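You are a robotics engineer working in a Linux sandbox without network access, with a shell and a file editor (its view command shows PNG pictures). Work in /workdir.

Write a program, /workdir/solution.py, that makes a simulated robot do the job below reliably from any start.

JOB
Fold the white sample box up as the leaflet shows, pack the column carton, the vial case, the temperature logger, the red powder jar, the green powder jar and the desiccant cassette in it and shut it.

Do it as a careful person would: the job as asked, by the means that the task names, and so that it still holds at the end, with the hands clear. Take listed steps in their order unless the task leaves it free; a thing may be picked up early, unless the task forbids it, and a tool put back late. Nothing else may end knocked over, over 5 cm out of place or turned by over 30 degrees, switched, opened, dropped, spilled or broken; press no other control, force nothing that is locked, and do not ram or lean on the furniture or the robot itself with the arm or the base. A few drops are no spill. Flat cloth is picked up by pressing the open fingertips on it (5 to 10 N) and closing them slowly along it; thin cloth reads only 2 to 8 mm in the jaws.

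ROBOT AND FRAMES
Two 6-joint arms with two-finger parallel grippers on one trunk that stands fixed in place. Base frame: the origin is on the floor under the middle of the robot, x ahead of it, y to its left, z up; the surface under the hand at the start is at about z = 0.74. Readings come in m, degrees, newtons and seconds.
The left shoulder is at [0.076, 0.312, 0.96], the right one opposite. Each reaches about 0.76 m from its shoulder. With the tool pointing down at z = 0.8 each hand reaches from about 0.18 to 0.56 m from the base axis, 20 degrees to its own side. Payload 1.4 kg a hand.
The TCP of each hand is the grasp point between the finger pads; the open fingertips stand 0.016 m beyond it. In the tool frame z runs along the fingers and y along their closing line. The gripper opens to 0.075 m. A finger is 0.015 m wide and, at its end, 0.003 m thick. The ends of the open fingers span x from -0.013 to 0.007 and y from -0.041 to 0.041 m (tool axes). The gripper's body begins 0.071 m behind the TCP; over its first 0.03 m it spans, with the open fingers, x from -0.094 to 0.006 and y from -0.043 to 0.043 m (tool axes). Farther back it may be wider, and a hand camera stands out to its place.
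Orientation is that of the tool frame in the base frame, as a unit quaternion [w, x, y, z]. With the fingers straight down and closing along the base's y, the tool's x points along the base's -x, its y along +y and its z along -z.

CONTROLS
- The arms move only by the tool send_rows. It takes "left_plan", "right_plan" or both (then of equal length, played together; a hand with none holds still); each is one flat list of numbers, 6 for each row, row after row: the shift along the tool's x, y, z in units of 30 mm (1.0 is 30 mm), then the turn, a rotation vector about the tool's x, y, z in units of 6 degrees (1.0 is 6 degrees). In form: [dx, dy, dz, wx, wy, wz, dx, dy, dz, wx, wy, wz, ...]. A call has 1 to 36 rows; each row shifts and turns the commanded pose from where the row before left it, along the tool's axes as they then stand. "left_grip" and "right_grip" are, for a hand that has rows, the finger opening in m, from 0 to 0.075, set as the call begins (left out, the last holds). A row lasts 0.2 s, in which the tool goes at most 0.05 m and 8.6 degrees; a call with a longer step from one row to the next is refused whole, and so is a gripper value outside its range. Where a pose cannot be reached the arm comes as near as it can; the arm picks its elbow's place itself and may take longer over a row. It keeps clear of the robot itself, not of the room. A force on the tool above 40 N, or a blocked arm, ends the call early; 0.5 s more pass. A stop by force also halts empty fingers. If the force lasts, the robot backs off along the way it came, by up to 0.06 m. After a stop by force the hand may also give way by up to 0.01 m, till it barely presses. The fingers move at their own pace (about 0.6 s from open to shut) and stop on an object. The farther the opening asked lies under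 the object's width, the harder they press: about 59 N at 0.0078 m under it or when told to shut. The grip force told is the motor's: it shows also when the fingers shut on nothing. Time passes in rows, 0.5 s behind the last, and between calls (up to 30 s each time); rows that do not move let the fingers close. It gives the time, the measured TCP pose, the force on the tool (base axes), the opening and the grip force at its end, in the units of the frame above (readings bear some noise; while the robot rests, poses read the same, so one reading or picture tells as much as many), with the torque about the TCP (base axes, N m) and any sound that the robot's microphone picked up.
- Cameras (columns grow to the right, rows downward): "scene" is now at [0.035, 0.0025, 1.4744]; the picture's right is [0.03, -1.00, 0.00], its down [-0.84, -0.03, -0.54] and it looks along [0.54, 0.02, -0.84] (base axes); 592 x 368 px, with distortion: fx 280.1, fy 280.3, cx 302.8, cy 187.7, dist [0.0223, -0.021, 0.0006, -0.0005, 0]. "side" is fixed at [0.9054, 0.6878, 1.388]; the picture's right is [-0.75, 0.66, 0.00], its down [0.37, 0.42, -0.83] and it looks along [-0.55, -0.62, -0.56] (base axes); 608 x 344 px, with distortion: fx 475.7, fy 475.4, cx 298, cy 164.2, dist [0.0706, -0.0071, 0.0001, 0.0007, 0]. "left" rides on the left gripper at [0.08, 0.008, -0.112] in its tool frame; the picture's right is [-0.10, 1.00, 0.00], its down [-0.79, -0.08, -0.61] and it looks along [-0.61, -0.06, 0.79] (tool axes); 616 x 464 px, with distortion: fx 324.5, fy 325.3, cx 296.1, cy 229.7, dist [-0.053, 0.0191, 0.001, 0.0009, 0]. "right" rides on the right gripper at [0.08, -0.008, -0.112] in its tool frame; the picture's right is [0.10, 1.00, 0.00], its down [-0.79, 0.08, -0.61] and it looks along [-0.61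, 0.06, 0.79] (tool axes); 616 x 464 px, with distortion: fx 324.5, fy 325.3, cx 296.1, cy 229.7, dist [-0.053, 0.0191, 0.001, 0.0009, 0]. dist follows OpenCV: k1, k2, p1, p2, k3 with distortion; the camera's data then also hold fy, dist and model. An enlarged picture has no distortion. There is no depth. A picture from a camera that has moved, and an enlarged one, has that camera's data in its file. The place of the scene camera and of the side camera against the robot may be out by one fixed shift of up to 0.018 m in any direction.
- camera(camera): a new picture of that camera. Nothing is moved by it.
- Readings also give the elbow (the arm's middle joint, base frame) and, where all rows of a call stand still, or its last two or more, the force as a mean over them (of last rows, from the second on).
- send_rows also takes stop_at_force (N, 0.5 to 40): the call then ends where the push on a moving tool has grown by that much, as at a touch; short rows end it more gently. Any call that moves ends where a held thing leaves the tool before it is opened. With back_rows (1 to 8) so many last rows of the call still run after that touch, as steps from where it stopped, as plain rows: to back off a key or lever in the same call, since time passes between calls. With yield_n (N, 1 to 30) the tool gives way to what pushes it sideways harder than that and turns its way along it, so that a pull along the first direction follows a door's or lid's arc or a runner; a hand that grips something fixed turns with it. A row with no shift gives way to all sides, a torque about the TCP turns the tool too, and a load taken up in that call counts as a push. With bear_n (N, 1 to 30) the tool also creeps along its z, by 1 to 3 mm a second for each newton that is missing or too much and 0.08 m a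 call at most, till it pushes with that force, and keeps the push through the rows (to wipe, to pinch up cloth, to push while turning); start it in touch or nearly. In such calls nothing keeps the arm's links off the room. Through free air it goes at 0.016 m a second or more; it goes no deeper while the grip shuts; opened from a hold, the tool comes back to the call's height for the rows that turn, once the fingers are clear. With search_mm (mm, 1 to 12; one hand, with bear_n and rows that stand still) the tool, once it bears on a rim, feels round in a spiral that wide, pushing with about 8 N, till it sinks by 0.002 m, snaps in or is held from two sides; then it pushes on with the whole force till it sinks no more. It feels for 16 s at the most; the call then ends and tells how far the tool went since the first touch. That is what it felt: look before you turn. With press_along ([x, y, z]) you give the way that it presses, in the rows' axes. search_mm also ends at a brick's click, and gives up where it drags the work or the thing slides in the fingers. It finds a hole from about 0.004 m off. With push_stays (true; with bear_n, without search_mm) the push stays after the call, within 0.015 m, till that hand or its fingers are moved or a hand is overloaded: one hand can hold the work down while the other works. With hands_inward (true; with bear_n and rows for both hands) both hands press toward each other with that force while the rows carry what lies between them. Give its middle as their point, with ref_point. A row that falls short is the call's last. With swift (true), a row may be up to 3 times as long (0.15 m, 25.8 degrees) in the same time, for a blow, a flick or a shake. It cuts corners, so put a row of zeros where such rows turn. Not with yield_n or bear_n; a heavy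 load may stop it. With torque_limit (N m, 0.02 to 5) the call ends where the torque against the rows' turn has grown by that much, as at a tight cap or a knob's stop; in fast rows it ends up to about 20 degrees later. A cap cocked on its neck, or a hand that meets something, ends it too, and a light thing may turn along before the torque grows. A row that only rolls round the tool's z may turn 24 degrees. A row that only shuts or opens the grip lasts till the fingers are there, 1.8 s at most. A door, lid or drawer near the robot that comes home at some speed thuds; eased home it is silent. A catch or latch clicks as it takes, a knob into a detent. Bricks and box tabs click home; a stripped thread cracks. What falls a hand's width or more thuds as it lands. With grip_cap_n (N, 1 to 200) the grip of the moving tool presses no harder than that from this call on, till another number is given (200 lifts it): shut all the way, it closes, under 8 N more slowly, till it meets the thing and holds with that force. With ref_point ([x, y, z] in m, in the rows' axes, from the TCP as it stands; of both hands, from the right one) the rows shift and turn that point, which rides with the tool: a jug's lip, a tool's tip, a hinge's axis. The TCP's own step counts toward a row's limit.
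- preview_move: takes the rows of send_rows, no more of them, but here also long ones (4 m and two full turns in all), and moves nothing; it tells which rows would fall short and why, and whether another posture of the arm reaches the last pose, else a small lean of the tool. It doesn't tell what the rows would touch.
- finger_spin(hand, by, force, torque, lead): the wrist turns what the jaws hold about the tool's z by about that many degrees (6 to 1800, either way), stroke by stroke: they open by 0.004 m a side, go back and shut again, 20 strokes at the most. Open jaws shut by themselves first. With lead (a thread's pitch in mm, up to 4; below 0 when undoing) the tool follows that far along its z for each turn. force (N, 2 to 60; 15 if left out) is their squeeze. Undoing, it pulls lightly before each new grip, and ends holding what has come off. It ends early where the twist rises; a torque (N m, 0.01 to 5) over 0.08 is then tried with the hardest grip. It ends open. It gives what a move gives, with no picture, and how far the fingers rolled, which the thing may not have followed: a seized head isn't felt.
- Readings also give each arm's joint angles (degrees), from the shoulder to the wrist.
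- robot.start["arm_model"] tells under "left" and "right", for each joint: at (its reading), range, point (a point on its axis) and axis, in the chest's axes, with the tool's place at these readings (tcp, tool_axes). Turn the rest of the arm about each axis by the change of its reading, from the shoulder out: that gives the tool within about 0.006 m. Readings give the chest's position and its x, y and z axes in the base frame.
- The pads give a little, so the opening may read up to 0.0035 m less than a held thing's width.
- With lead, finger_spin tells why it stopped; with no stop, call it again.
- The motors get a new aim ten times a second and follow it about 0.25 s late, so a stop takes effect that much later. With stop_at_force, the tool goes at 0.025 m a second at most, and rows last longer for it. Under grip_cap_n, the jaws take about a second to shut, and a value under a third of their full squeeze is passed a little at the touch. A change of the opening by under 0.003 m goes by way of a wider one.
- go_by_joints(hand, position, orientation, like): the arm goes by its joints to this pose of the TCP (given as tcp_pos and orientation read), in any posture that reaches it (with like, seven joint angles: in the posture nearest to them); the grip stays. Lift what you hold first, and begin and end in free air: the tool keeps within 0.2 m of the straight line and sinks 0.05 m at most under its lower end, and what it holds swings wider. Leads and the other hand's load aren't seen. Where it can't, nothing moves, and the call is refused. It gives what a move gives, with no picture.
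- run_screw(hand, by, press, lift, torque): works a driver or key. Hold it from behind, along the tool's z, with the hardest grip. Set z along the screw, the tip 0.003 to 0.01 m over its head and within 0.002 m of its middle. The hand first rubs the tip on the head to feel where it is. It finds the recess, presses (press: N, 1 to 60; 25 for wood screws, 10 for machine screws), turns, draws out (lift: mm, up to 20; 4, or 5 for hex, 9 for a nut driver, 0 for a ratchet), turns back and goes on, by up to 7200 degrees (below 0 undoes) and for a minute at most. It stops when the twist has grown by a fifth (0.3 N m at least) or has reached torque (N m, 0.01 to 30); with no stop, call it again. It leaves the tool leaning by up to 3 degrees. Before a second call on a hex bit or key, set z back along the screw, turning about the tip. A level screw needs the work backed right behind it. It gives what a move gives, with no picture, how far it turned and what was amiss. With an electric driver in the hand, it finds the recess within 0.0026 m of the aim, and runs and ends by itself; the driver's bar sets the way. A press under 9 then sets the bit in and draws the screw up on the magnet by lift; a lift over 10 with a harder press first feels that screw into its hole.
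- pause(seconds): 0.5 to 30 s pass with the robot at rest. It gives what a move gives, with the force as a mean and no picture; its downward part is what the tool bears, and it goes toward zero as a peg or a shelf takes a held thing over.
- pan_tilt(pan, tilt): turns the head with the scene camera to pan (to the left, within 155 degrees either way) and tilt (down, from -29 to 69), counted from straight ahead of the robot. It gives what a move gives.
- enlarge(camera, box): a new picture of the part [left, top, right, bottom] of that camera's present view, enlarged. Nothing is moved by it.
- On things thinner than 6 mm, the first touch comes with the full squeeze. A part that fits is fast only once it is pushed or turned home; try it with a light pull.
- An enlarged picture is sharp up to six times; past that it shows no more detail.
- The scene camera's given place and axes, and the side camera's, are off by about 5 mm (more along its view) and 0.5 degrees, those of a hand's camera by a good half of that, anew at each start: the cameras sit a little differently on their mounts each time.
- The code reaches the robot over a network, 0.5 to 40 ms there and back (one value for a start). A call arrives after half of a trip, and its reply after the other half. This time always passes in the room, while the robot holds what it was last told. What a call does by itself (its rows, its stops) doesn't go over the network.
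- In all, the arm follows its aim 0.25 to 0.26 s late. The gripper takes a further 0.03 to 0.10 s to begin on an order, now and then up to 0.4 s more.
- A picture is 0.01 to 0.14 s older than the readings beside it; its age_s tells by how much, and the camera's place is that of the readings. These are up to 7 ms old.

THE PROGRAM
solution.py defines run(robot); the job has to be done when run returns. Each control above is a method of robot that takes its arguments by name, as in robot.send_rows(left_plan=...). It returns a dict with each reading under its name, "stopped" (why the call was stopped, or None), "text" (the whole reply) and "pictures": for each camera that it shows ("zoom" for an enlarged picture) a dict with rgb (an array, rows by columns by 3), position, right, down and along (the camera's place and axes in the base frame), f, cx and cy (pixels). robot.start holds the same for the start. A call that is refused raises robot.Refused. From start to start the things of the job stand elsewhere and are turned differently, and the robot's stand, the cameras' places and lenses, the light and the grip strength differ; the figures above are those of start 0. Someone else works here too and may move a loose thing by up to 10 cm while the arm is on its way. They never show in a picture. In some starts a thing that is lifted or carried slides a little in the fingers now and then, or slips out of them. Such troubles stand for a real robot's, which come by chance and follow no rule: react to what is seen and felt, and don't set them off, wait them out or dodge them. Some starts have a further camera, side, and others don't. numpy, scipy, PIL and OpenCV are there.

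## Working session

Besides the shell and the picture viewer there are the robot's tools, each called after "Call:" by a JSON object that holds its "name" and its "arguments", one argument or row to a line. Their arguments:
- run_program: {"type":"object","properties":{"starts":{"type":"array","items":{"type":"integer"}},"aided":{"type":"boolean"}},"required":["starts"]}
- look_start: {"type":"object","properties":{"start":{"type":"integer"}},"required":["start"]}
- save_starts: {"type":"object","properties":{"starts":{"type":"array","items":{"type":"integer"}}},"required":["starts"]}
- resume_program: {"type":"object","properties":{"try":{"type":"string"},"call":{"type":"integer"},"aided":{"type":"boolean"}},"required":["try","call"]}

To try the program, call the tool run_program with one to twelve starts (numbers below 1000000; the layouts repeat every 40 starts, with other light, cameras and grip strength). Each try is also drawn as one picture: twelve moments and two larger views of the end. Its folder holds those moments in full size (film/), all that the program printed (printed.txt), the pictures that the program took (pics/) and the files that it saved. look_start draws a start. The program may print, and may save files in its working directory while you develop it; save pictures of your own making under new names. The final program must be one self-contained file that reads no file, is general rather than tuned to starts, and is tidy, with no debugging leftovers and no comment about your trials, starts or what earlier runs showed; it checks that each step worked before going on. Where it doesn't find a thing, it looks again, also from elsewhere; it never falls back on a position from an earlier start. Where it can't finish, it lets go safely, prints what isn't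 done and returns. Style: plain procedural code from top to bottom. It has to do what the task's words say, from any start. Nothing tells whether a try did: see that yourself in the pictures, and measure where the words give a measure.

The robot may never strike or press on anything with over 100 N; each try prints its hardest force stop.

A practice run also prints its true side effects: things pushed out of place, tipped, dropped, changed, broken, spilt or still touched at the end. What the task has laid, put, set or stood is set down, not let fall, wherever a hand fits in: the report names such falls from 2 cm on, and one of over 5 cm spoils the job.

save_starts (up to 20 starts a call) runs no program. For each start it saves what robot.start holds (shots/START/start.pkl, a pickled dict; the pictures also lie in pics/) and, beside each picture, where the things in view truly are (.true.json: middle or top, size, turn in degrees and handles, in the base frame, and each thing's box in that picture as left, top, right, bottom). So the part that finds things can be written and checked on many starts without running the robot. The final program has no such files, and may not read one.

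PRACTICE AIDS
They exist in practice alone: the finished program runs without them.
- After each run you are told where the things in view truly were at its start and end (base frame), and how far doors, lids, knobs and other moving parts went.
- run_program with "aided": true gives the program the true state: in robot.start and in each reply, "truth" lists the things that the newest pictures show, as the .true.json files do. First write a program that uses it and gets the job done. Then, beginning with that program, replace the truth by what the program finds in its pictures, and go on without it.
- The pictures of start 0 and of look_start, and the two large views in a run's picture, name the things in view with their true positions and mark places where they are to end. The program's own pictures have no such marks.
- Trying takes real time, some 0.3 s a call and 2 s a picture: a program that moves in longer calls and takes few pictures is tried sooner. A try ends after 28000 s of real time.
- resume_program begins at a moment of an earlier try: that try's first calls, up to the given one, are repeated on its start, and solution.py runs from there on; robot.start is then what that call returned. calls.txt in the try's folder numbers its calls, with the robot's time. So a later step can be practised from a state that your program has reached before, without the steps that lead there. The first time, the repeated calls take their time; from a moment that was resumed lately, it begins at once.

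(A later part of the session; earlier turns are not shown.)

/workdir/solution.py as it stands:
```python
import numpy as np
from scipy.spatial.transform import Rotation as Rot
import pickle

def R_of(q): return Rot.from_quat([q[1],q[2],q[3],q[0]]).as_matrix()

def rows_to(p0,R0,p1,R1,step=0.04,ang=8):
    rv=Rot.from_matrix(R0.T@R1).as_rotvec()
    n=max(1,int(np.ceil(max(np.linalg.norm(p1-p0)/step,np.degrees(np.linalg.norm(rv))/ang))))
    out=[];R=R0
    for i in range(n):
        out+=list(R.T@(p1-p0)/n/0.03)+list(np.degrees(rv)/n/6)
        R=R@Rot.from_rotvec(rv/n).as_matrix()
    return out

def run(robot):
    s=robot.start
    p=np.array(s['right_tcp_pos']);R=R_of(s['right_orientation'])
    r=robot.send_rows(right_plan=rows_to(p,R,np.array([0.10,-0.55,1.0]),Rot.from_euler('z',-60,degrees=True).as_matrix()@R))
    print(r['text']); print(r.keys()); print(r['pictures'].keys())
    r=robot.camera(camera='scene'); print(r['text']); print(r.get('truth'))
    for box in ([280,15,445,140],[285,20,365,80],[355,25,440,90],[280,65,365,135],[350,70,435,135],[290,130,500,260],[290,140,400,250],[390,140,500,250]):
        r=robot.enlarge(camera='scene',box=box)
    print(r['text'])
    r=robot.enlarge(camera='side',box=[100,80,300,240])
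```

View /workdir/runs/002_start0/film.png

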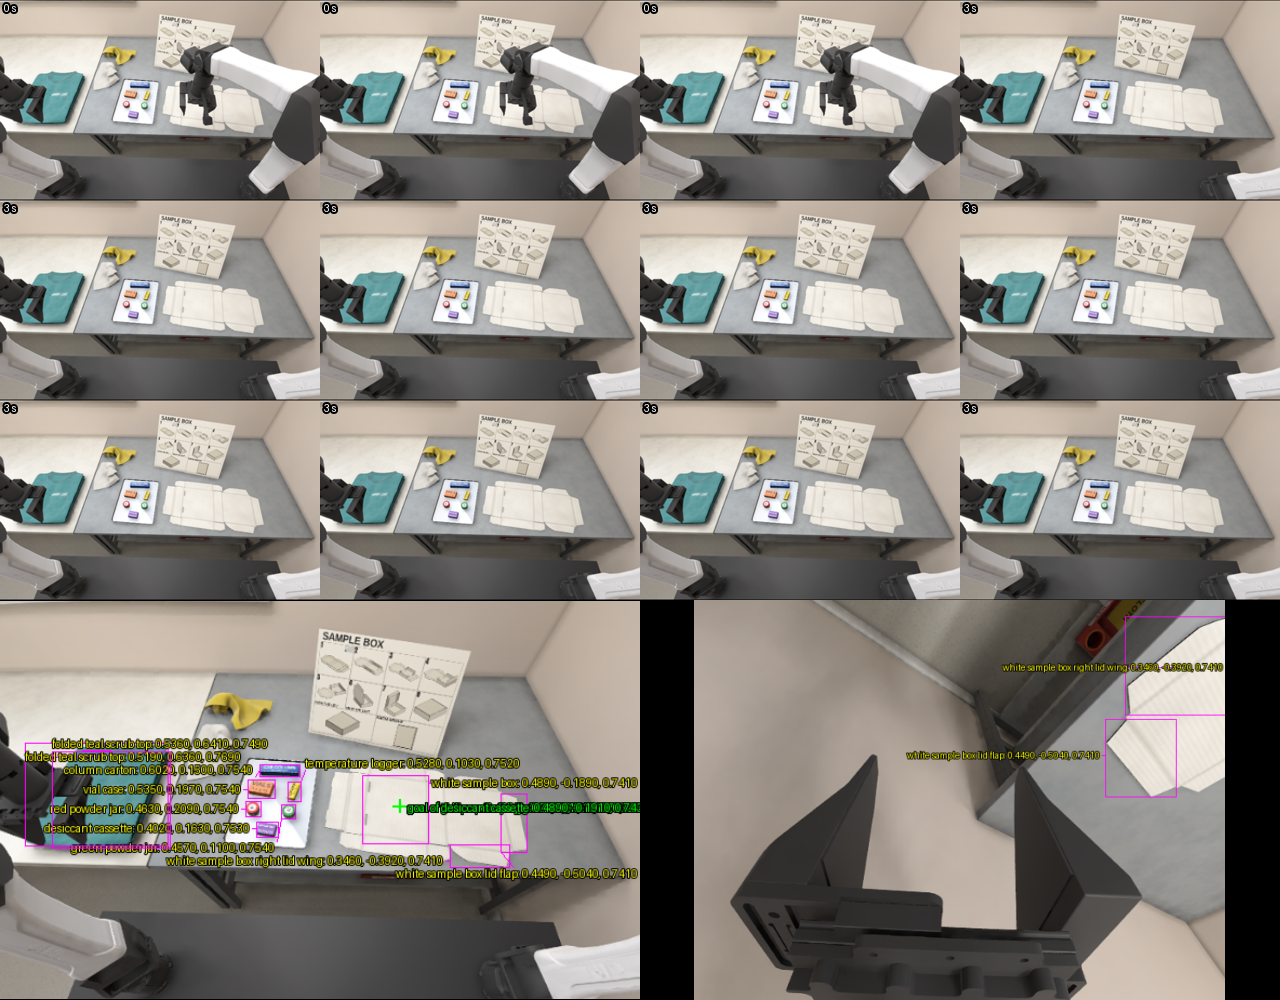

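View /workdir/runs/002_start0/pics/003_zoom.png

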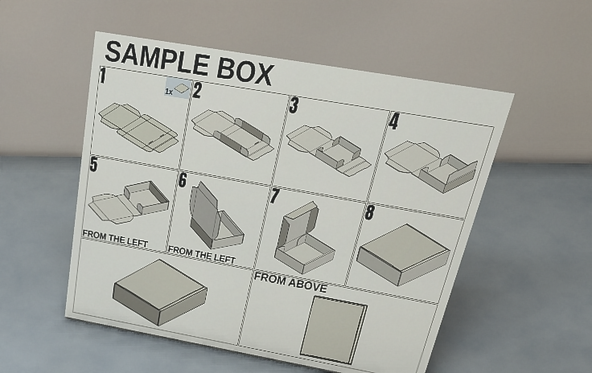

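View /workdir/runs/002_start0/pics/004_zoom.png

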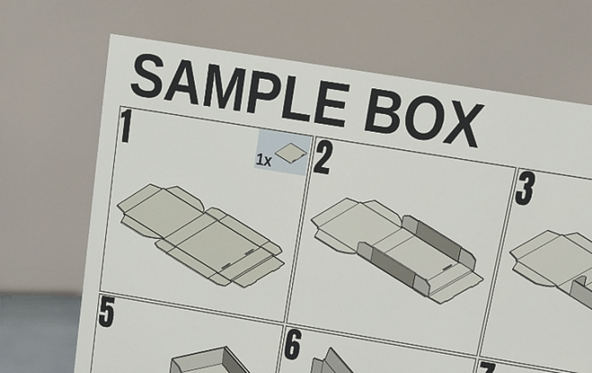

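View /workdir/runs/002_start0/pics/005_zoom.png

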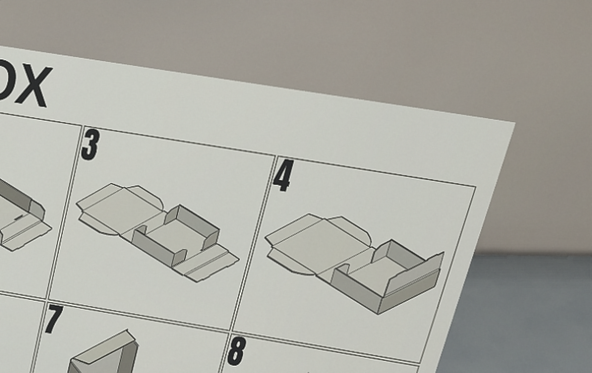

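View /workdir/runs/002_start0/pics/006_zoom.png

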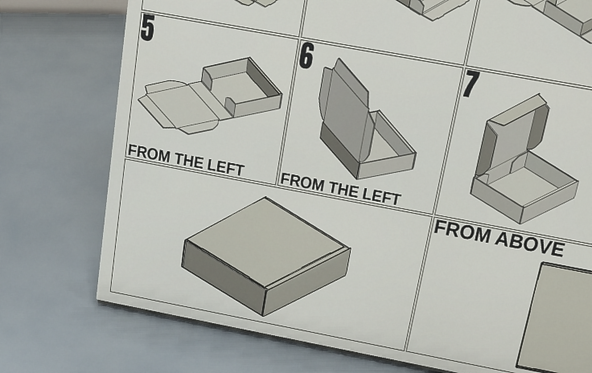

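View /workdir/runs/002_start0/pics/007_zoom.png

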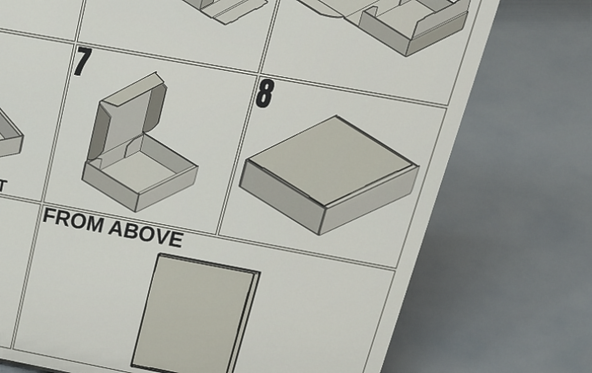

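View /workdir/runs/002_start0/pics/008_zoom.png

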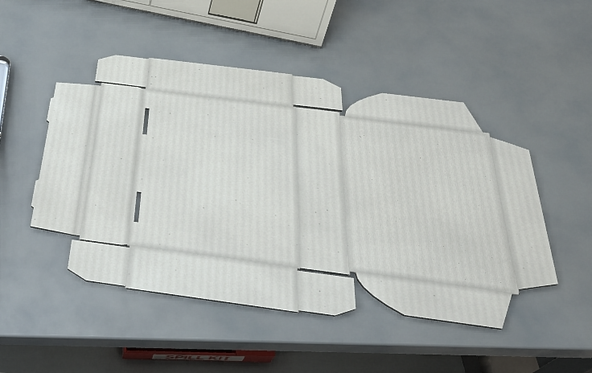

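View /workdir/runs/002_start0/pics/009_zoom.png

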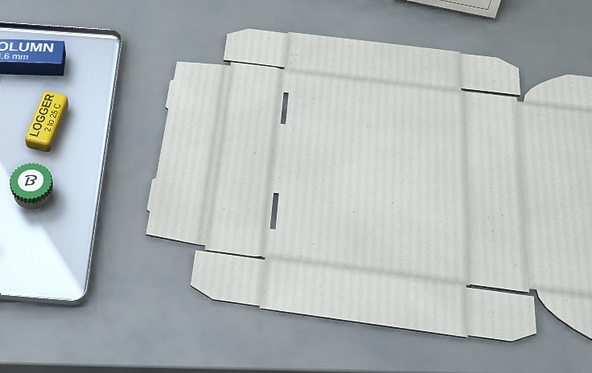

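View /workdir/runs/002_start0/pics/011_zoom.png

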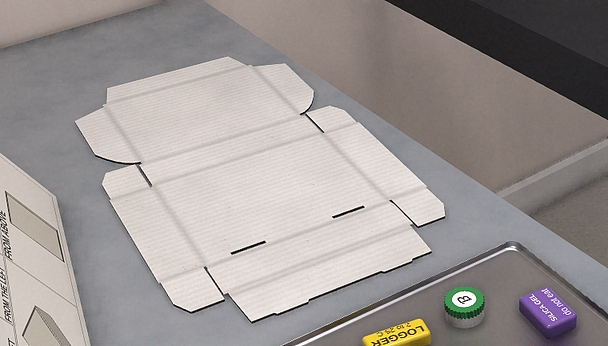

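```bash
cd /workdir; cat > tools.py <<'EOF'
import numpy as np, json, cv2
from PIL import Image
def loadpic(path):
    d=json.load(open(path.replace('.png','.json')))
    d={k:(np.array(v) if isinstance(v,list) else v) for k,v in d.items()}
    d['rgb']=np.array(Image.open(path).convert('RGB'))
    return d
def project(c,P):
    P=np.asarray(P,float); d=P-c['position']
    z=d@c['along']; x=d@c['right']/z; y=d@c['down']/z
    if 'dist' in c and c['dist'] is not None:
        k1,k2,p1,p2,k3=c['dist']; r2=x*x+y*y; g=1+k1*r2+k2*r2*r2+k3*r2**3
        x,y=x*g+2*p1*x*y+p2*(r2+2*x*x), y*g+p1*(r2+2*y*y)+2*p2*x*y
    return np.stack([c['cx']+c['f']*x,c['cy']+c.get('fy',c['f'])*y],-1)
def rectify(c,o,ex,ey,ur,vr,res):
    u=np.arange(ur[0],ur[1],res); v=np.arange(vr[0],vr[1],res)
    U,V=np.meshgrid(u,v)
    P=np.asarray(o)+U[...,None]*ex+V[...,None]*ey
    q=project(c,P).astype(np.float32)
    return cv2.remap(c['rgb'],q[...,0],q[...,1],cv2.INTER_CUBIC)
EOF
cat runs/002_start0/pics/008_zoom.json; echo
python3 -c "
from tools import *
a=np.radians(172.6-180)
ex=np.array([np.cos(a),np.sin(a),0]); ey=np.array([-np.sin(a),np.cos(a),0])
c=loadpic('runs/002_start0/pics/008_zoom.png')
im=rectify(c,[0.489,-0.189,0.743],-ey,-ex,(-0.23,0.38),(-0.18,0.18),0.0004)
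im=np.ascontiguousarray(im)
for k in range(-22,38,2):
    x=int(round((k*0.01+0.23)/0.0004)); cv2.line(im,(x,0),(x,12),(255,0,0),1); cv2.putText(im,str(k*10),(x-12,25),0,0.35,(255,255,0))
for k in range(-16,18,2):
    x=int(round((k*0.01+0.18)/0.0004)); cv2.line(im,(0,x),(12,x),(255,0,0),1); cv2.putText(im,str(k*10),(14,x+4),0,0.35,(255,255,0))
Image.fromarray(im).save('v/rect.png')
"
python3 -c "
import json,glob,numpy as np
from collections import defaultdict
D=defaultdict(list)
for s in range(20):
    T={}
    for f in glob.glob(f'shots/{s}/pics/*.true.json'):
        for t in json.load(open(f))['things']: T[t['name']]=t
    b=T['white sample box']; c=np.array(b['centre'])
    d=np.array(T['white sample box inner wall']['centre'])-np.array(T['white sample box back wall']['centre']); ey=d/np.linalg.norm(d); ex=np.array([ey[1],-ey[0],0])
    M=np.array([ex,ey,[0,0,1]])
    for n,t in T.items():
        if n.startswith('white sample box '):
            for k in ('centre','pivot','top'):
                if k in t: D[n,k].append(M@(np.array(t[k])-c))
            if 'handles' in t: D[n,'h'].append(M@(np.array(t['handles'][0])-c))
for k,v in D.items(): print(k,len(v),np.round(np.mean(v,0)*1000,1))
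"

```

```text
{"position": [0.035, 0.0025, 1.4744], "right": [0.0308, -0.9995, 0.0], "down": [-0.8427, -0.0259, -0.5378], "along": [0.5375, 0.0165, -0.8431], "f": 793.1, "cx": 36.1, "cy": 166.0, "age_s": 0.086}Traceback (most recent call last):
  File "<string>", line 10, in <module>
    d=np.array(T['white sample box inner wall']['centre'])-np.array(T['white sample box back wall']['centre']); ey=d/np.linalg.norm(d); ex=np.array([ey[1],-ey[0],0])
                                                                    ~^^^^^^^^^^^^^^^^^^^^^^^^^^^^^^
KeyError: 'white sample box back wall'
```

View /workdir/v/rect.png

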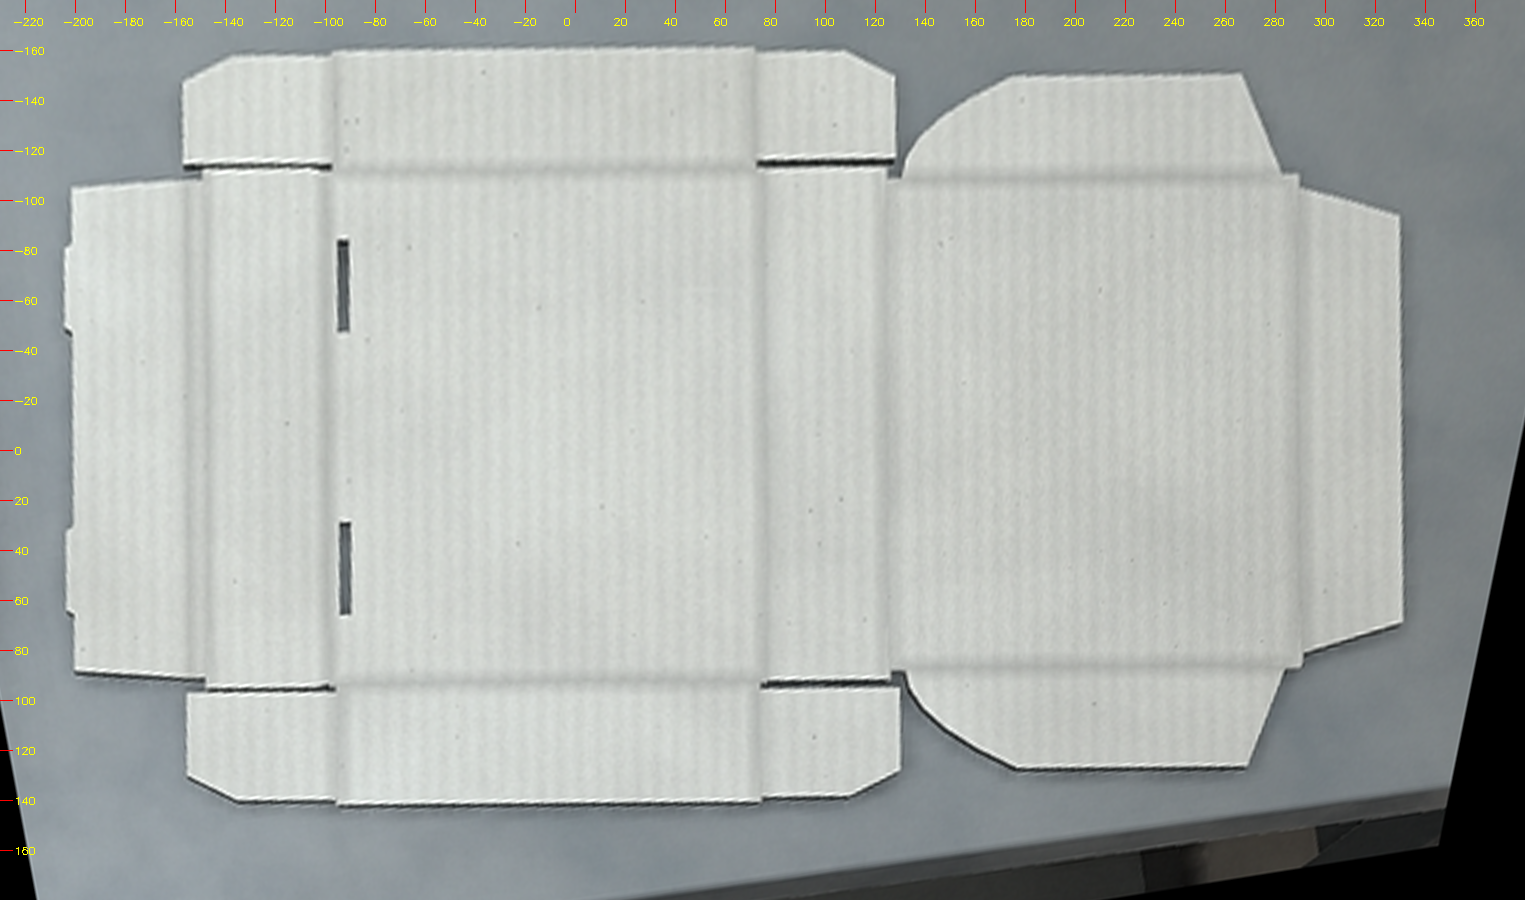

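```bash
cd /workdir; python3 -c "
import json,glob,numpy as np
from collections import defaultdict
D=defaultdict(list)
for s in range(20):
    T={}
    for f in glob.glob(f'shots/{s}/pics/*.true.json'):
        for t in json.load(open(f))['things']: T[t['name']]=t
    b=T['white sample box']; c=np.array(b['centre'])
    a=np.radians(b['yaw']-180); ex=np.array([np.cos(a),np.sin(a),0]); ey=np.array([-np.sin(a),np.cos(a),0])
    M=np.array([ex,ey,[0,0,1]])
    for n,t in T.items():
        if n.startswith('white sample box '):
            for k in ('centre','pivot','top'):
                if k in t: D[n,k].append(M@(np.array(t[k])-c))
            if 'handles' in t: D[n,'h'].append(M@(np.array(t['handles'][0])-c))
for k,v in sorted(D.items()): print(k,len(v),np.round(np.mean(v,0)*1000,1))
"

```

```text
('white sample box back wall', 'centre') 10 [  -0.  -110.9    0. ]
('white sample box back wall', 'pivot') 10 [  0.1 -86.6   0. ]
('white sample box front wall', 'centre') 20 [ -0.2 110.9   0. ]
('white sample box front wall', 'pivot') 20 [-0.1 86.7  0. ]
('white sample box inner wall', 'centre') 19 [-1.000e-01  1.651e+02  0.000e+00]
('white sample box inner wall', 'h') 19 [-1.000e-01  1.807e+02  0.000e+00]
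('white sample box inner wall', 'pivot') 19 [ -0.2 141.4   0. ]
('white sample box inside', 'top') 20 [ 0.1 -1.7  2. ]
('white sample box left front ear', 'centre') 9 [125.5 112.7   0. ]
('white sample box left front ear', 'h') 9 [115.5 135.4   0. ]
('white sample box left front ear', 'pivot') 9 [126.1  83.3   0. ]
('white sample box left side', 'centre') 4 [125.7   0.    0. ]
('white sample box left side', 'pivot') 4 [101.6   0.    0. ]
('white sample box lid', 'centre') 1 [  -0.4 -216.1    0. ]
('white sample box lid', 'pivot') 1 [  -0.5 -135.1    0. ]
('white sample box right back ear', 'centre') 15 [-125.5 -110.1    0. ]
('white sample box right back ear', 'h') 15 [-121.5 -130.7    0. ]
('white sample box right back ear', 'pivot') 15 [-126.4  -83.1    0. ]
('white sample box right front ear', 'centre') 20 [-125.7  112.5    0. ]
('white sample box right front ear', 'h') 20 [-121.5  135.1    0. ]
('white sample box right front ear', 'pivot') 20 [-126.3   83.1    0. ]
('white sample box right lid wing', 'centre') 2 [-116.6 -219.3    0. ]
('white sample box right lid wing', 'h') 2 [-129.6 -230.1    0. ]
('white sample box right lid wing', 'pivot') 2 [ -98.2 -215.9    0. ]
('white sample box right side', 'centre') 20 [-125.7   -0.     0. ]
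('white sample box right side', 'pivot') 20 [-101.5   -0.     0. ]
('white sample box wall top', 'centre') 19 [ -0.2 138.2   0. ]
('white sample box wall top', 'pivot') 19 [ -0.  134.6   0. ]
```

View /workdir/shots/3/pics/000_side.png

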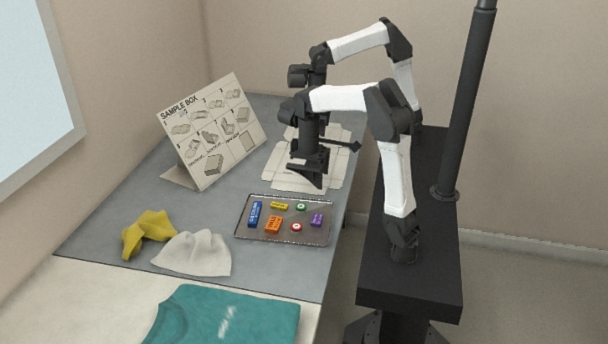

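View /workdir/shots/2/pics/000_right.png

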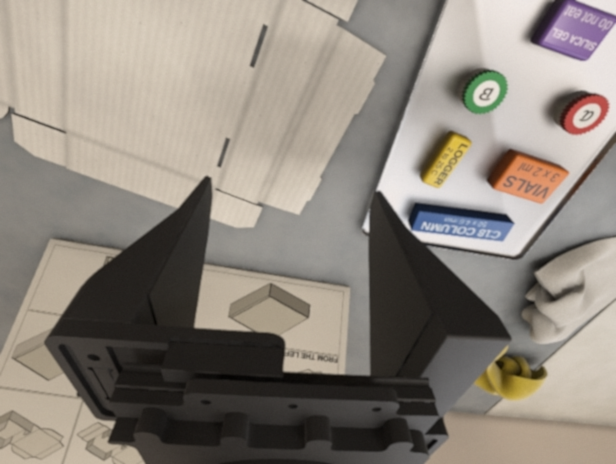

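```bash
cd /workdir; cat > kin.py <<'EOF'
import numpy as np
from scipy.spatial.transform import Rotation as Rot

def rot(axis, deg):
    axis = np.asarray(axis, float)
    return Rot.from_rotvec(axis / np.linalg.norm(axis) * np.radians(deg)).as_matrix()

def unit(v):
    v = np.asarray(v, float)
    return v / np.linalg.norm(v)

def R_of(q):
    return Rot.from_quat([q[1], q[2], q[3], q[0]]).as_matrix()

X, Y, Z = np.eye(3)
SIGN = {'left': -1, 'right': 1}
BASE = {'left': np.array([0.06, 0.3, 0.9601]), 'right': np.array([0.06, -0.3, 0.9601])}
L1, L2, BEND, L3, L4, OFF = 0.264, 0.2522, 13.75, 0.074, 0.1661, 0.0445
LIM = np.array([[-148, 173], [-88, 118], [2, 175], [-88, 88], [2, 178], [-118, 118]], float)

def fk(side, q, full=False):
    s = SIGN[side]
    R1 = rot(Z, s * q[0])
    sh = BASE[side] + R1 @ X * 0.02
    el = sh + R1 @ rot(Y, q[1]) @ Z * L1
    j4 = el + R1 @ rot(Y, q[1] + q[2] - BEND) @ Z * L2
    R4 = R1 @ rot(Y, q[1] + q[2] + q[3])
    w = j4 + R4 @ Z * L3
    R5 = R4 @ rot(X, s * (q[4] - 90))
    R = R5 @ rot(Z, s * q[5])
    p = w + R @ np.array([OFF, 0, L4])
    if full:
        pts = [BASE[side], sh, el, j4, w, w]
        ax = [s * Z, R1 @ Y, R1 @ Y, R1 @ Y, s * R4 @ X, s * R5 @ Z]
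        return p, R, np.array(pts), np.array(ax)
    return p, R

def ik(side, p, R):
    s = SIGN[side]
    w = p - R @ np.array([OFF, 0, L4]) - BASE[side]
    a1 = np.degrees(np.arctan2(w[1], w[0]))
    M = rot(Z, -a1) @ R
    phi = np.degrees(np.arctan2(M[0, 2], M[2, 2])) % 360
    a5 = -np.degrees(np.arcsin(np.clip(M[1, 2], -1, 1)))
    N = (rot(Y, phi) @ rot(X, a5)).T @ M
    a6 = np.degrees(np.arctan2(N[1, 0], N[0, 0]))
    r = np.hypot(w[0], w[1]) - 0.02 - L3 * np.sin(np.radians(phi))
    h = w[2] - L3 * np.cos(np.radians(phi))
    d = np.hypot(r, h)
    c = (d * d - L1 * L1 - L2 * L2) / (2 * L1 * L2)
    e = np.arccos(np.clip(c, -1, 1))
    q2 = np.degrees(np.arctan2(r, h) - np.arctan2(L2 * np.sin(e), L1 + L2 * np.cos(e)))
    q3 = np.degrees(e) + BEND
    q = np.array([s * a1, q2, q3, phi - q2 - q3, 90 + s * a5, s * a6])
    margin = min(np.min(q - LIM[:, 0]), np.min(LIM[:, 1] - q), (L1 + L2 - d) * 1000)
    return q, margin
EOF
python3 -c "
from kin import *
import pickle
for s in range(4):
  d=pickle.load(open(f'shots/{s}/start.pkl','rb'))
  for h in ('left','right'):
    q=np.delete(np.array(d['arm_model'][h]['at']),2)
    p,R=fk(h,q); Rr=R_of(d[h+'_orientation'])
    print(h,np.round((p-d[h+'_tcp_pos'])*1000,1),np.round(np.degrees(Rot.from_matrix(R@Rr.T).as_rotvec()),2),q,np.round(ik(h,np.array(d[h+'_tcp_pos']),Rr)[0],1))
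"
cat > exp_base.py <<'EOF'
import pickle, time
S = {}
CMD = {}
def note(r):
    S['r'] = r
    return r
def meas(h):
    r = S['r']; return np.array(r[h + '_tcp_pos']), R_of(r[h + '_orientation'])
def joints(h):
    return np.delete(np.array(S['r'][h + '_joint angles']), 2)
def init(robot):
    S['robot'] = robot; note(robot.start)
    for h in ('left', 'right'): CMD[h] = meas(h)
def interp(a, b, n):
    rv = Rot.from_matrix(a[1].T @ b[1]).as_rotvec()
    return [(a[0] + (b[0] - a[0]) * (i + 1) / n, a[1] @ Rot.from_rotvec(rv * (i + 1) / n).as_matrix()) for i in range(n)]
def nsteps(a, b, step, ang):
    return max(1, int(np.ceil(max(np.linalg.norm(b[0] - a[0]) / step, np.degrees(Rot.from_matrix(a[1].T @ b[1]).magnitude()) / ang))))
def to_rows(a, poses):
    out = []
    for b in poses:
        out += list(a[1].T @ (b[0] - a[0]) / 0.03) + list(np.degrees(Rot.from_matrix(a[1].T @ b[1]).as_rotvec()) / 6)
        a = b
    return [float(v) for v in out]
def path(h, ways, step=0.04, ang=8, grip=None, **kw):
    poses = []; a = CMD[h]
    for b in ways:
        poses += interp(a, b, nsteps(a, b, step, ang)); a = b
    while poses:
        part, poses = poses[:36], poses[36:]
        args = {h + '_plan': to_rows(CMD[h], part)}
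        if grip is not None: args[h + '_grip'] = grip
        r = note(S['robot'].send_rows(**args, **kw))
        CMD[h] = part[-1]
        if r['stopped']:
            print('  STOP', r['stopped']); CMD[h] = meas(h); break
    return r
def go(h, p, R=None, **kw):
    return path(h, [(np.array(p, float), CMD[h][1] if R is None else R)], **kw)
def show(h, tag=''):
    p, R = meas(h); r = S['r']
    print(tag, h, 't', r['t'], 'p', p, 'err mm', np.round((p - CMD[h][0]) * 1000, 1), 'deg', np.round(np.degrees(Rot.from_matrix(R @ CMD[h][1].T).as_rotvec()), 1), 'F', r[h + '_ft_force'], 'open', r[h + '_opening'], 'q', joints(h))
DOWN = np.diag([-1.0, 1, -1])
EOF
cat > mk.sh <<'EOF'
#!/bin/bash
cat "$@" > solution.py
EOF
chmod +x mk.sh
cat > e1.py <<'EOF'
def zoom_at(robot, P, half=50):
    c = S['scene']; d = P - c['position']; z = d @ c['along']
    u = c['cx'] + c['f'] * (d @ c['right']) / z; v = c['cy'] + c['f'] * (d @ c['down']) / z
    return robot.enlarge(camera='scene', box=[int(u - half), int(v - half * 0.62), int(u + half), int(v + half * 0.62)])
def run(robot):
    init(robot); S['scene'] = robot.start['pictures']['scene']
    t0 = time.time()
    h = 'right'
    Rh = rot(X, 70) @ rot(Z, 0) @ DOWN
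    for roll in (0, 90):
        R = Rh @ rot(Z, roll)
        print(ik(h, np.array([0.33, 0.05, 1.08]), R))
        r = go(h, [0.33, 0.05, 1.08], R); show(h); print(r['text'])
        zoom_at(robot, meas(h)[0] - R @ Z * 0.04, 70)
    r = go(h, [0.33, 0.05, 1.08], R, grip=0.0); show(h)
    r = go(h, [0.33, 0.05, 1.08], R, grip=0.0); show(h)
    zoom_at(robot, meas(h)[0] - R @ Z * 0.04, 70)
    robot.camera(camera='right')
    print(time.time() - t0)
    for i in range(6):
        go(h, CMD[h][0] + [0.002, 0, 0]); show(h)
    for i in range(6):
        go(h, CMD[h][0] - [0.002, 0, 0]); show(h)
    for i in range(6):
        go(h, CMD[h][0] - [0, 0, 0.002]); show(h)
    for i in range(6):
        go(h, CMD[h][0] + [0, 0, 0.002]); show(h)
    print(time.time() - t0)
EOF
./mk.sh kin.py exp_base.py e1.py
```

```text
left [-0.6  0.1  0.3] [-0.05  0.02 -0.05] [-37.28   4.61  98.41  76.57  90.2  -37.22] [-37.2   4.7  98.4  76.5  90.2 -37.1]
right [-0.6 -0.   0.2] [-0.02 -0.01 -0.01] [31.18 16.   92.43 71.53 89.51 31.08] [31.1 16.1 92.3 71.5 89.5 31. ]
left [-0.4 -0.1  0.4] [-0.02  0.05 -0.01] [16.09 13.4  95.76 70.74 89.89 16.08] [16.1 13.5 95.8 70.6 89.9 16.1]
right [-0.5 -0.4  0.4] [ 0.06 -0.03 -0.11] [42.78 14.14 86.75 78.95 90.38 42.66] [42.8 14.3 86.6 79.  90.4 42.6]
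left [-0.5  0.1  0.3] [-0.06 -0.07 -0.02] [27.67 10.81 82.91 86.23 89.57 27.65] [27.7 11.  82.8 86.3 89.6 27.7]
right [-0.5  0.   0.3] [ 0.09 -0.01 -0.01] [33.13 19.26 88.01 72.42 89.55 33.03] [33.1 19.4 87.9 72.5 89.6 33. ]
left [-0.6  0.1  0.2] [-0.04  0.05  0.07] [29.8  13.43 95.61 70.8  90.31 29.64] [29.8 13.5 95.5 70.8 90.4 29.6]
right [-0.5  0.1  0.4] [-0.05  0.02 -0.07] [21.63 21.6  85.   74.03 89.68 21.58] [21.6 21.7 85.  73.9 89.6 21.5]
```

```bash
cd /workdir; sed -i 's/0.264, 0.2522, 13.75, 0.074, 0.1661, 0.0445/0.264, 0.2527, 13.75, 0.074, 0.1664, 0.0445/' kin.py; ./mk.sh kin.py exp_base.py e1.py
```

```text
(no output)
```

Call:
{"name": "run_program", "arguments": {
  "starts": [0],
  "aided": true
}}

```text
start 0: the program ran to its end; ended at 24 s after 32 calls; force stops 0; side effects: none; picture: runs/003_start0/film.png
truly, at the start (base frame, m): white sample box middle [0.489, -0.189, 0.741], turned 173.0 degrees; column carton middle [0.602, 0.15, 0.754], turned -91.0 degrees; white sample box inside top [0.489, -0.191, 0.743], turned 173.0 degrees; vial case middle [0.535, 0.197, 0.754], turned -100.0 degrees; temperature logger middle [0.528, 0.103, 0.752], turned -14.0 degrees; red powder jar middle [0.463, 0.209, 0.754], turned -94.0 degrees; green powder jar middle [0.457, 0.11, 0.754], turned -94.0 degrees; desiccant cassette middle [0.402, 0.163, 0.753], turned -99.0 degrees; white sample box right side middle [0.365, -0.173, 0.741], turned to 0.0 degrees (shut 90.0, open 0.0); white sample box right front ear middle [0.379, -0.061, 0.741], turned to -0.0 degrees (shut 90.0, open 0.0); white sample box right back ear middle [0.351, -0.282, 0.741], turned to 0.0 degrees (shut 90.0, open 0.0); white sample box front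 wall middle [0.504, -0.079, 0.741], turned to -0.0 degrees (shut 90.0, open 0.0); white sample box wall top middle [0.507, -0.052, 0.741], turned to -0.0 degrees (shut 90.0, open 0.0); white sample box inner wall middle [0.511, -0.025, 0.741], turned to -0.0 degrees (shut 90.0, open 0.0); white sample box back wall middle [0.475, -0.299, 0.741], turned to -0.0 degrees (shut 90.0, open 0.0); white sample box right lid wing middle [0.346, -0.392, 0.741], turned to 0.0 degrees (shut 90.0, open 0.0)
truly, at the end (base frame, m): white sample box middle [0.489, -0.189, 0.741], turned 173.0 degrees; column carton middle [0.602, 0.15, 0.754], turned -91.0 degrees; white sample box inside top [0.489, -0.191, 0.743], turned 173.0 degrees; vial case middle [0.535, 0.197, 0.754], turned -100.0 degrees; temperature logger middle [0.528, 0.103, 0.752], turned -14.0 degrees; red powder jar middle [0.463, 0.209, 0.754], turned -94.0 degrees; green powder jar middle [0.457, 0.11, 0.754], turned -94.0 degrees; desiccant cassette middle [0.402, 0.163, 0.753], turned -99.0 degrees; white sample box right front ear middle [0.379, -0.061, 0.741], turned to -0.0 degrees (shut 90.0, open 0.0); folded teal scrub top middle [0.519, 0.636, 0.769], turned -89.0 degrees; white sample box inner wall middle [0.511, -0.025, 0.741], turned to -0.0 degrees (shut 90.0, open 0.0); steel sample tray middle [0.502, 0.157, 0.746], turned -94.0 degrees; folded teal scrub top middle [0.536, 0.641, 0.749], turned -91.0 degrees; white sample box wall top middle [0.507, -0.052, 0.741], turned to -0.0 degrees (shut 90.0, open 0.0); white sample box front wall middle [0.504, -0.079, 0.741], turned to -0.0 degrees (shut 90.0, open 0.0); white sample box right side middle [0.365, -0.173, 0.741], turned to 0.0 degrees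 (shut 90.0, open 0.0)
truly, parts that move: white sample box right side turns from 90 (shut) to 0 (open) degrees: 0 at the start, 0 to 0 on the way, 0 at the end; white sample box right front ear turns from 90 (shut) to 0 (open) degrees: -0 at the start, -0 to -0 on the way, -0 at the end; white sample box right back ear turns from 90 (shut) to 0 (open) degrees: 0 at the start, 0 to 0 on the way, 0 at the end; white sample box front wall turns from 90 (shut) to 0 (open) degrees: -0 at the start, -0 to -0 on the way, -0 at the end; white sample box wall top turns from 90 (shut) to 0 (open) degrees: -0 at the start, -0 to -0 on the way, -0 at the end; white sample box inner wall turns from 90 (shut) to 0 (open) degrees: -0 at the start, -0 to -0 on the way, -0 at the end; white sample box back wall turns from 90 (shut) to 0 (open) degrees: -0 at the start, -0 to -0 on the way, -0 at the end; white sample box right lid wing turns from 90 (shut) to 0 (open) degrees: 0 at the start, 0 to 0 on the way, 0 at the end
117.7]
 right t 13.0 p [0.3378 0.05   1.081 ] err mm [1.8 0.  1. ] deg [ -0.7 -29.6  11.2] F [0.2, 0.1, 0.0] open 0.0 q [ 31.    6.7 113.9   5.9  36.6 117.7]
 right t 13.7 p [0.3368 0.05   1.0792] err mm [ 2.8  0.  -0.8] deg [ -0.8 -29.5  11.4] F [1.4, 0.3, 1.1] open 0.0 q [ 31.1   6.7 114.3   5.6  36.6 117.7]
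 right t 14.4 p [0.3348 0.0494 1.0773] err mm [ 2.8 -0.6 -2.7] deg [ -0.8 -29.4  11.3] F [1.2, 0.4, 0.0] open 0.0 q [ 31.2   6.5 115.    5.2  36.6 117.7]
 right t 15.1 p [0.3335 0.049  1.0765] err mm [ 3.5 -1.  -3.5] deg [ -0.7 -29.4  11.4] F [1.9, 0.6, -0.1] open 0.0 q [ 31.2   6.3 115.4   4.9  36.6 117.7]
 right t 15.8 p [0.3335 0.0487 1.0754] err mm [ 3.5 -1.3 -2.6] deg [ -0.7 -29.6  11.3] F [1.0, 0.6, 0.4] open 0.0 q [ 31.2   6.3 115.7   4.6  36.6 117.7]
 right t 16.5 p [0.3341 0.0489 1.076 ] err mm [ 4.1 -1.1  0. ] deg [ -0.5 -30.   11.4] F [1.1, 0.1, 0.5] open 0.0 q [ 31.2   6.3 115.7   4.1  36.6 117.7]
 right t 17.2 p [0.3344 0.0489 1.076 ] err mm [ 4.4 -1.1  2. ] deg [ -0.4 -30.   11.3] F [0.0, 0.6, 0.4] open 0.0 q [ 31.1   6.3 115.8   3.9  36.6 117.7]
 right t 18.0 p [0.3351 0.0488 1.0766] err mm [ 5.1 -1.2  4.6] deg [ -0.4 -30.3  11.1] F [-0.5, -0.7, 0.1] open 0.0 q [ 31.    6.4 115.8   3.6  36.6 117.7]
 right t 18.7 p [0.336  0.0492 1.0752] err mm [ 6.  -0.8  5.2] deg [ -0.3 -30.3  11.2] F [-0.4, 0.4, -0.6] open 0.0 q [ 31.1   6.6 115.8   3.3  36.6 117.7]
 right t 19.4 p [0.3369 0.0493 1.0733] err mm [ 6.9 -0.7  5.3] deg [ -0.4 -30.2  11.1] F [-0.9, -0.2, 0.8] open 0.0 q [ 31.    7.  115.8   3.1  36.5 117.7]
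 right t 20.1 p [0.3367 0.0493 1.0732] err mm [ 6.7 -0.7  3.2] deg [ -0.4 -30.2  11.2] F [0.6, 0.0, 0.8] open 0.0 q [ 31.    7.  115.8   3.1  36.5 117.7]
 right t 20.8 p [0.3365 0.0494 1.0733] err mm [ 6.5 -0.6  1.3] deg [ -0.4 -30.2  11.2] F [0.1, 0.5, 0.5] open 0.0 q [ 31.    6.9 115.8   3.1  36.5 117.7]
 right t 21.5 p [0.3362 0.0496 1.0735] err mm [ 6.2 -0.4 -0.5] deg [ -0.3 -30.1  11.3] F [-0.8, -0.3, -0.6] open 0.0 q [ 31.1   6.9 115.8   3.1  36.5 117.7]
 right t 22.2 p [0.3357 0.0499 1.0736] err mm [ 5.7 -0.1 -2.4] deg [ -0.4 -30.2  11.3] F [0.1, -0.1, 0.3] open 0.0 q [ 31.1   6.9 115.9   3.1  36.5 117.7]
 right t 23.0 p [0.3343 0.0491 1.0752] err mm [ 4.3 -0.9 -2.8] deg [ -0.3 -30.   11.4] F [0.7, 0.2, -0.4] open 0.0 q [ 31.2   6.5 115.9   3.6  36.5 117.7]
 right t 23.7 p [0.3332 0.0489 1.0773] err mm [ 3.2 -1.1 -2.7] deg [ -0.3 -30.2  11.4] F [1.2, -0.2, 0.1] open 0.0 q [ 31.2   6.1 115.9   3.8  36.5 117.7]
25.248650789260864
```

```bash
cd /workdir; cat runs/$(ls runs | tail -1)/printed.txt | cut -c1-220; ls runs/$(ls runs | tail -1)/pics
```

```text
(array([ 31.62027658,   8.57498725, 104.75069204,  11.4434392 ,
        36.85201641,  60.94759985]), np.float64(34.85201641006373))
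 right t 2.4 p [0.3344 0.0493 1.0768] err mm [ 4.4 -0.7 -3.2] deg [-0.5  0.1 -0.9] F [2.4, 0.5, 0.1] open 0.075 q [ 31.4   9.  104.6  11.5  37.6  61. ]
t: 2.4
left_tcp_pos: [0.2507, 0.4791, 0.9859]
left_orientation: [0.002, 0.0, 1.0, 0.004]
left_ft_force: [0.1, 0.0, 0.0]
left_ft_torque: [0.05, 0.02, 0.0]
left_opening: 0.075
left_grip_force: 0.1
left_joint angles: [-37.3, 4.6, 0.0, 98.4, 76.6, 90.2, -37.2]
left_elbow: [0.0931, 0.3249, 1.2229]
right_tcp_pos: [0.3344, 0.0493, 1.0768]
right_orientation: [0.004, 0.007, 0.822, 0.57]
right_ft_force: [2.4, 0.5, 0.1]
right_ft_torque: [-0.04, 0.0, -0.03]
right_opening: 0.075
right_grip_force: 0.1
right_joint angles: [31.4, 9.0, 0.0, 104.6, 11.5, 37.6, 61.0]
right_elbow: [0.1122, -0.2679, 1.221]
right joints allow a turn about the tool's z of: [50.0, -180.0]
chest position: [-0.0001, -0.0, 0.9601]
chest axes: [[1.0, 0.0, 0.0], [0.0, 1.0, 0.0], [0.0, 0.0, 1.0]]
head pan, tilt: [1.8, 57.5]
(array([ 33.45661743,   1.09695659, 123.07743668,  -0.7417175 ,
        38.37274563, 152.63449749]), np.float64(-34.63449748583585))
 right t 4.7 p [0.3327 0.0482 1.0757] err mm [ 2.7 -1.8 -4.3] deg [ -0.9 -29.9  11.3] F [-0.8, -0.9, -0.2] open 0.075 q [ 31.2   5.9 115.9   4.7  36.9 117.4]
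t: 4.7
left_tcp_pos: [0.2507, 0.4791, 0.9859]
left_orientation: [0.002, 0.0, 1.0, 0.004]
left_ft_force: [0.3, 0.1, 0.2]
left_ft_torque: [-0.03, -0.03, 0.01]
left_opening: 0.075
left_grip_force: 0.1
left_joint angles: [-37.3, 4.6, 0.0, 98.4, 76.6, 90.2, -37.2]
left_elbow: [0.0931, 0.3249, 1.2229]
right_tcp_pos: [0.3327, 0.0482, 1.0757]
right_orientation: [-0.276, 0.399, 0.721, 0.495]
right_ft_force: [-0.8, -0.9, -0.2]
right_ft_torque: [-0.04, -0.03, 0.01]
right_opening: 0.075
right_grip_force: 0.0
right_joint angles: [31.2, 5.9, 0.0, 115.9, 4.7, 36.9, 117.4]
right_elbow: [0.1001, -0.2748, 1.2231]
right hand out of reach, approached as far as the arm can: row 9 (row 9: joint 6 at its end (1 is at the shoulder); short by 0.001 m and 7.0 degrees)
right joints allow a turn about the tool's z of: [0.0, -240.0]
chest position: [-0.0001, -0.0, 0.9601]
chest axes: [[1.0, 0.0, 0.0], [0.0, 1.0, 0.0], [0.0, 0.0, 1.0]]
head pan, tilt: [1.8, 57.5]
 right t 5.8 p [0.3323 0.0484 1.0761] err mm [ 2.3 -1.6 -3.9] deg [ -0.8 -29.6  11.3] F [0.6, -0.6, -1.1] open 0.0 q [ 31.2   5.9 115.9   4.6  36.7 117.7]
 right t 6.5 p [0.3323 0.0484 1.0761] err mm [ 2.3 -1.6 -3.9] deg [ -0.8 -29.6  11.3] F [0.5, 1.6, -0.8] open 0.0 q [ 31.2   5.9 115.9   4.6  36.7 117.7]
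9.698052644729614
 right t 7.3 p [0.3326 0.0483 1.0762] err mm [ 0.6 -1.7 -3.8] deg [ -0.8 -29.6  11.3] F [0.3, 0.6, 0.1] open 0.0 q [ 31.2   5.9 115.9   4.7  36.7 117.7]
 right t 8.0 p [0.3341 0.0486 1.0793] err mm [ 0.1 -1.4 -0.7] deg [ -0.6 -30.   11.1] F [0.3, 0.1, -0.6] open 0.0 q [ 31.1   6.  115.3   4.8  36.7 117.7]
 right t 8.7 p [0.3353 0.0493 1.0826] err mm [-0.7 -0.7  2.6] deg [ -0.5 -30.2  11.1] F [-1.0, 0.9, 0.5] open 0.0 q [ 31.1   6.  114.7   5.1  36.7 117.7]
 right t 9.4 p [0.3356 0.0494 1.0826] err mm [-2.4 -0.6  2.6] deg [ -0.5 -30.1  11.1] F [-1.1, -1.0, -0.2] open 0.0 q [ 31.1   6.1 114.5   5.4  36.7 117.7]
 right t 10.1 p [0.3377 0.0498 1.0845] err mm [-2.3 -0.2  4.5] deg [ -0.4 -30.2  11.2] F [-2.3, -0.4, 0.1] open 0.0 q [ 31.    6.4 113.7   5.9  36.6 117.6]
 right t 10.8 p [0.3395 0.0509 1.0847] err mm [-2.5  0.9  4.7] deg [ -0.5 -30.1  11.1] F [-1.5, -1.2, -0.8] open 0.0 q [ 31.    6.8 113.2   6.1  36.6 117.7]
 right t 11.6 p [0.3396 0.0508 1.085 ] err mm [-0.4  0.8  5. ] deg [ -0.4 -30.2  11.2] F [-0.6, -0.5, 0.4] open 0.0 q [ 31.    6.8 113.2   6.   36.6 117.6]
 right t 12.3 p [0.3392 0.0509 1.0848] err mm [1.2 0.9 4.8] deg [ -0.4 -30.2  11.2] F [1.4, 0.5, 0.4] open 0.0 q [ 31.    6.7 113.2   6.   36.6 117.7]
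 right t 13.0 p [0.3378 0.05   1.081 ] err mm [1.8 0.  1. ] deg [ -0.7 -29.6  11.2] F [0.2, 0.1, 0.0] open 0.0 q [ 31.    6.7 113.9   5.9  36.6 117.7]
 right t 13.7 p [0.3368 0.05   1.0792] err mm [ 2.8  0.  -0.8] deg [ -0.8 -29.5  11.4] F [1.4, 0.3, 1.1] open 0.0 q [ 31.1   6.7 114.3   5.6  36.6 117.7]
 right t 14.4 p [0.3348 0.0494 1.0773] err mm [ 2.8 -0.6 -2.7] deg [ -0.8 -29.4  11.3] F [1.2, 0.4, 0.0] open 0.0 q [ 31.2   6.5 115.    5.2  36.6 117.7]
 right t 15.1 p [0.3335 0.049  1.0765] err mm [ 3.5 -1.  -3.5] deg [ -0.7 -29.4  11.4] F [1.9, 0.6, -0.1] open 0.0 q [ 31.2   6.3 115.4   4.9  36.6 117.7]
 right t 15.8 p [0.3335 0.0487 1.0754] err mm [ 3.5 -1.3 -2.6] deg [ -0.7 -29.6  11.3] F [1.0, 0.6, 0.4] open 0.0 q [ 31.2   6.3 115.7   4.6  36.6 117.7]
 right t 16.5 p [0.3341 0.0489 1.076 ] err mm [ 4.1 -1.1  0. ] deg [ -0.5 -30.   11.4] F [1.1, 0.1, 0.5] open 0.0 q [ 31.2   6.3 115.7   4.1  36.6 117.7]
 right t 17.2 p [0.3344 0.0489 1.076 ] err mm [ 4.4 -1.1  2. ] deg [ -0.4 -30.   11.3] F [0.0, 0.6, 0.4] open 0.0 q [ 31.1   6.3 115.8   3.9  36.6 117.7]
 right t 18.0 p [0.3351 0.0488 1.0766] err mm [ 5.1 -1.2  4.6] deg [ -0.4 -30.3  11.1] F [-0.5, -0.7, 0.1] open 0.0 q [ 31.    6.4 115.8   3.6  36.6 117.7]
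 right t 18.7 p [0.336  0.0492 1.0752] err mm [ 6.  -0.8  5.2] deg [ -0.3 -30.3  11.2] F [-0.4, 0.4, -0.6] open 0.0 q [ 31.1   6.6 115.8   3.3  36.6 117.7]
 right t 19.4 p [0.3369 0.0493 1.0733] err mm [ 6.9 -0.7  5.3] deg [ -0.4 -30.2  11.1] F [-0.9, -0.2, 0.8] open 0.0 q [ 31.    7.  115.8   3.1  36.5 117.7]
 right t 20.1 p [0.3367 0.0493 1.0732] err mm [ 6.7 -0.7  3.2] deg [ -0.4 -30.2  11.2] F [0.6, 0.0, 0.8] open 0.0 q [ 31.    7.  115.8   3.1  36.5 117.7]
 right t 20.8 p [0.3365 0.0494 1.0733] err mm [ 6.5 -0.6  1.3] deg [ -0.4 -30.2  11.2] F [0.1, 0.5, 0.5] open 0.0 q [ 31.    6.9 115.8   3.1  36.5 117.7]
 right t 21.5 p [0.3362 0.0496 1.0735] err mm [ 6.2 -0.4 -0.5] deg [ -0.3 -30.1  11.3] F [-0.8, -0.3, -0.6] open 0.0 q [ 31.1   6.9 115.8   3.1  36.5 117.7]
 right t 22.2 p [0.3357 0.0499 1.0736] err mm [ 5.7 -0.1 -2.4] deg [ -0.4 -30.2  11.3] F [0.1, -0.1, 0.3] open 0.0 q [ 31.1   6.9 115.9   3.1  36.5 117.7]
 right t 23.0 p [0.3343 0.0491 1.0752] err mm [ 4.3 -0.9 -2.8] deg [ -0.3 -30.   11.4] F [0.7, 0.2, -0.4] open 0.0 q [ 31.2   6.5 115.9   3.6  36.5 117.7]
 right t 23.7 p [0.3332 0.0489 1.0773] err mm [ 3.2 -1.1 -2.7] deg [ -0.3 -30.2  11.4] F [1.2, -0.2, 0.1] open 0.0 q [ 31.2   6.1 115.9   3.8  36.5 117.7]
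25.248650789260864
000_left.json
000_left.png
000_right.json
000_right.png
000_scene.json
000_scene.png
000_side.json
000_side.png
002_zoom.json
002_zoom.png
004_zoom.json
004_zoom.png
008_zoom.json
008_zoom.png
009_right.json
009_right.png
```

```bash
cd /workdir; python3 -c "
from PIL import Image
W=Image.new('RGB',(1232,840))
d='runs/003_start0/pics/'
for i,n in enumerate(['002_zoom','004_zoom','008_zoom','009_right']):
    W.paste(Image.open(d+n+'.png'),((i%2)*616,(i//2)*372))
W.save('v/a.png')"
```

```text
(no output)
```

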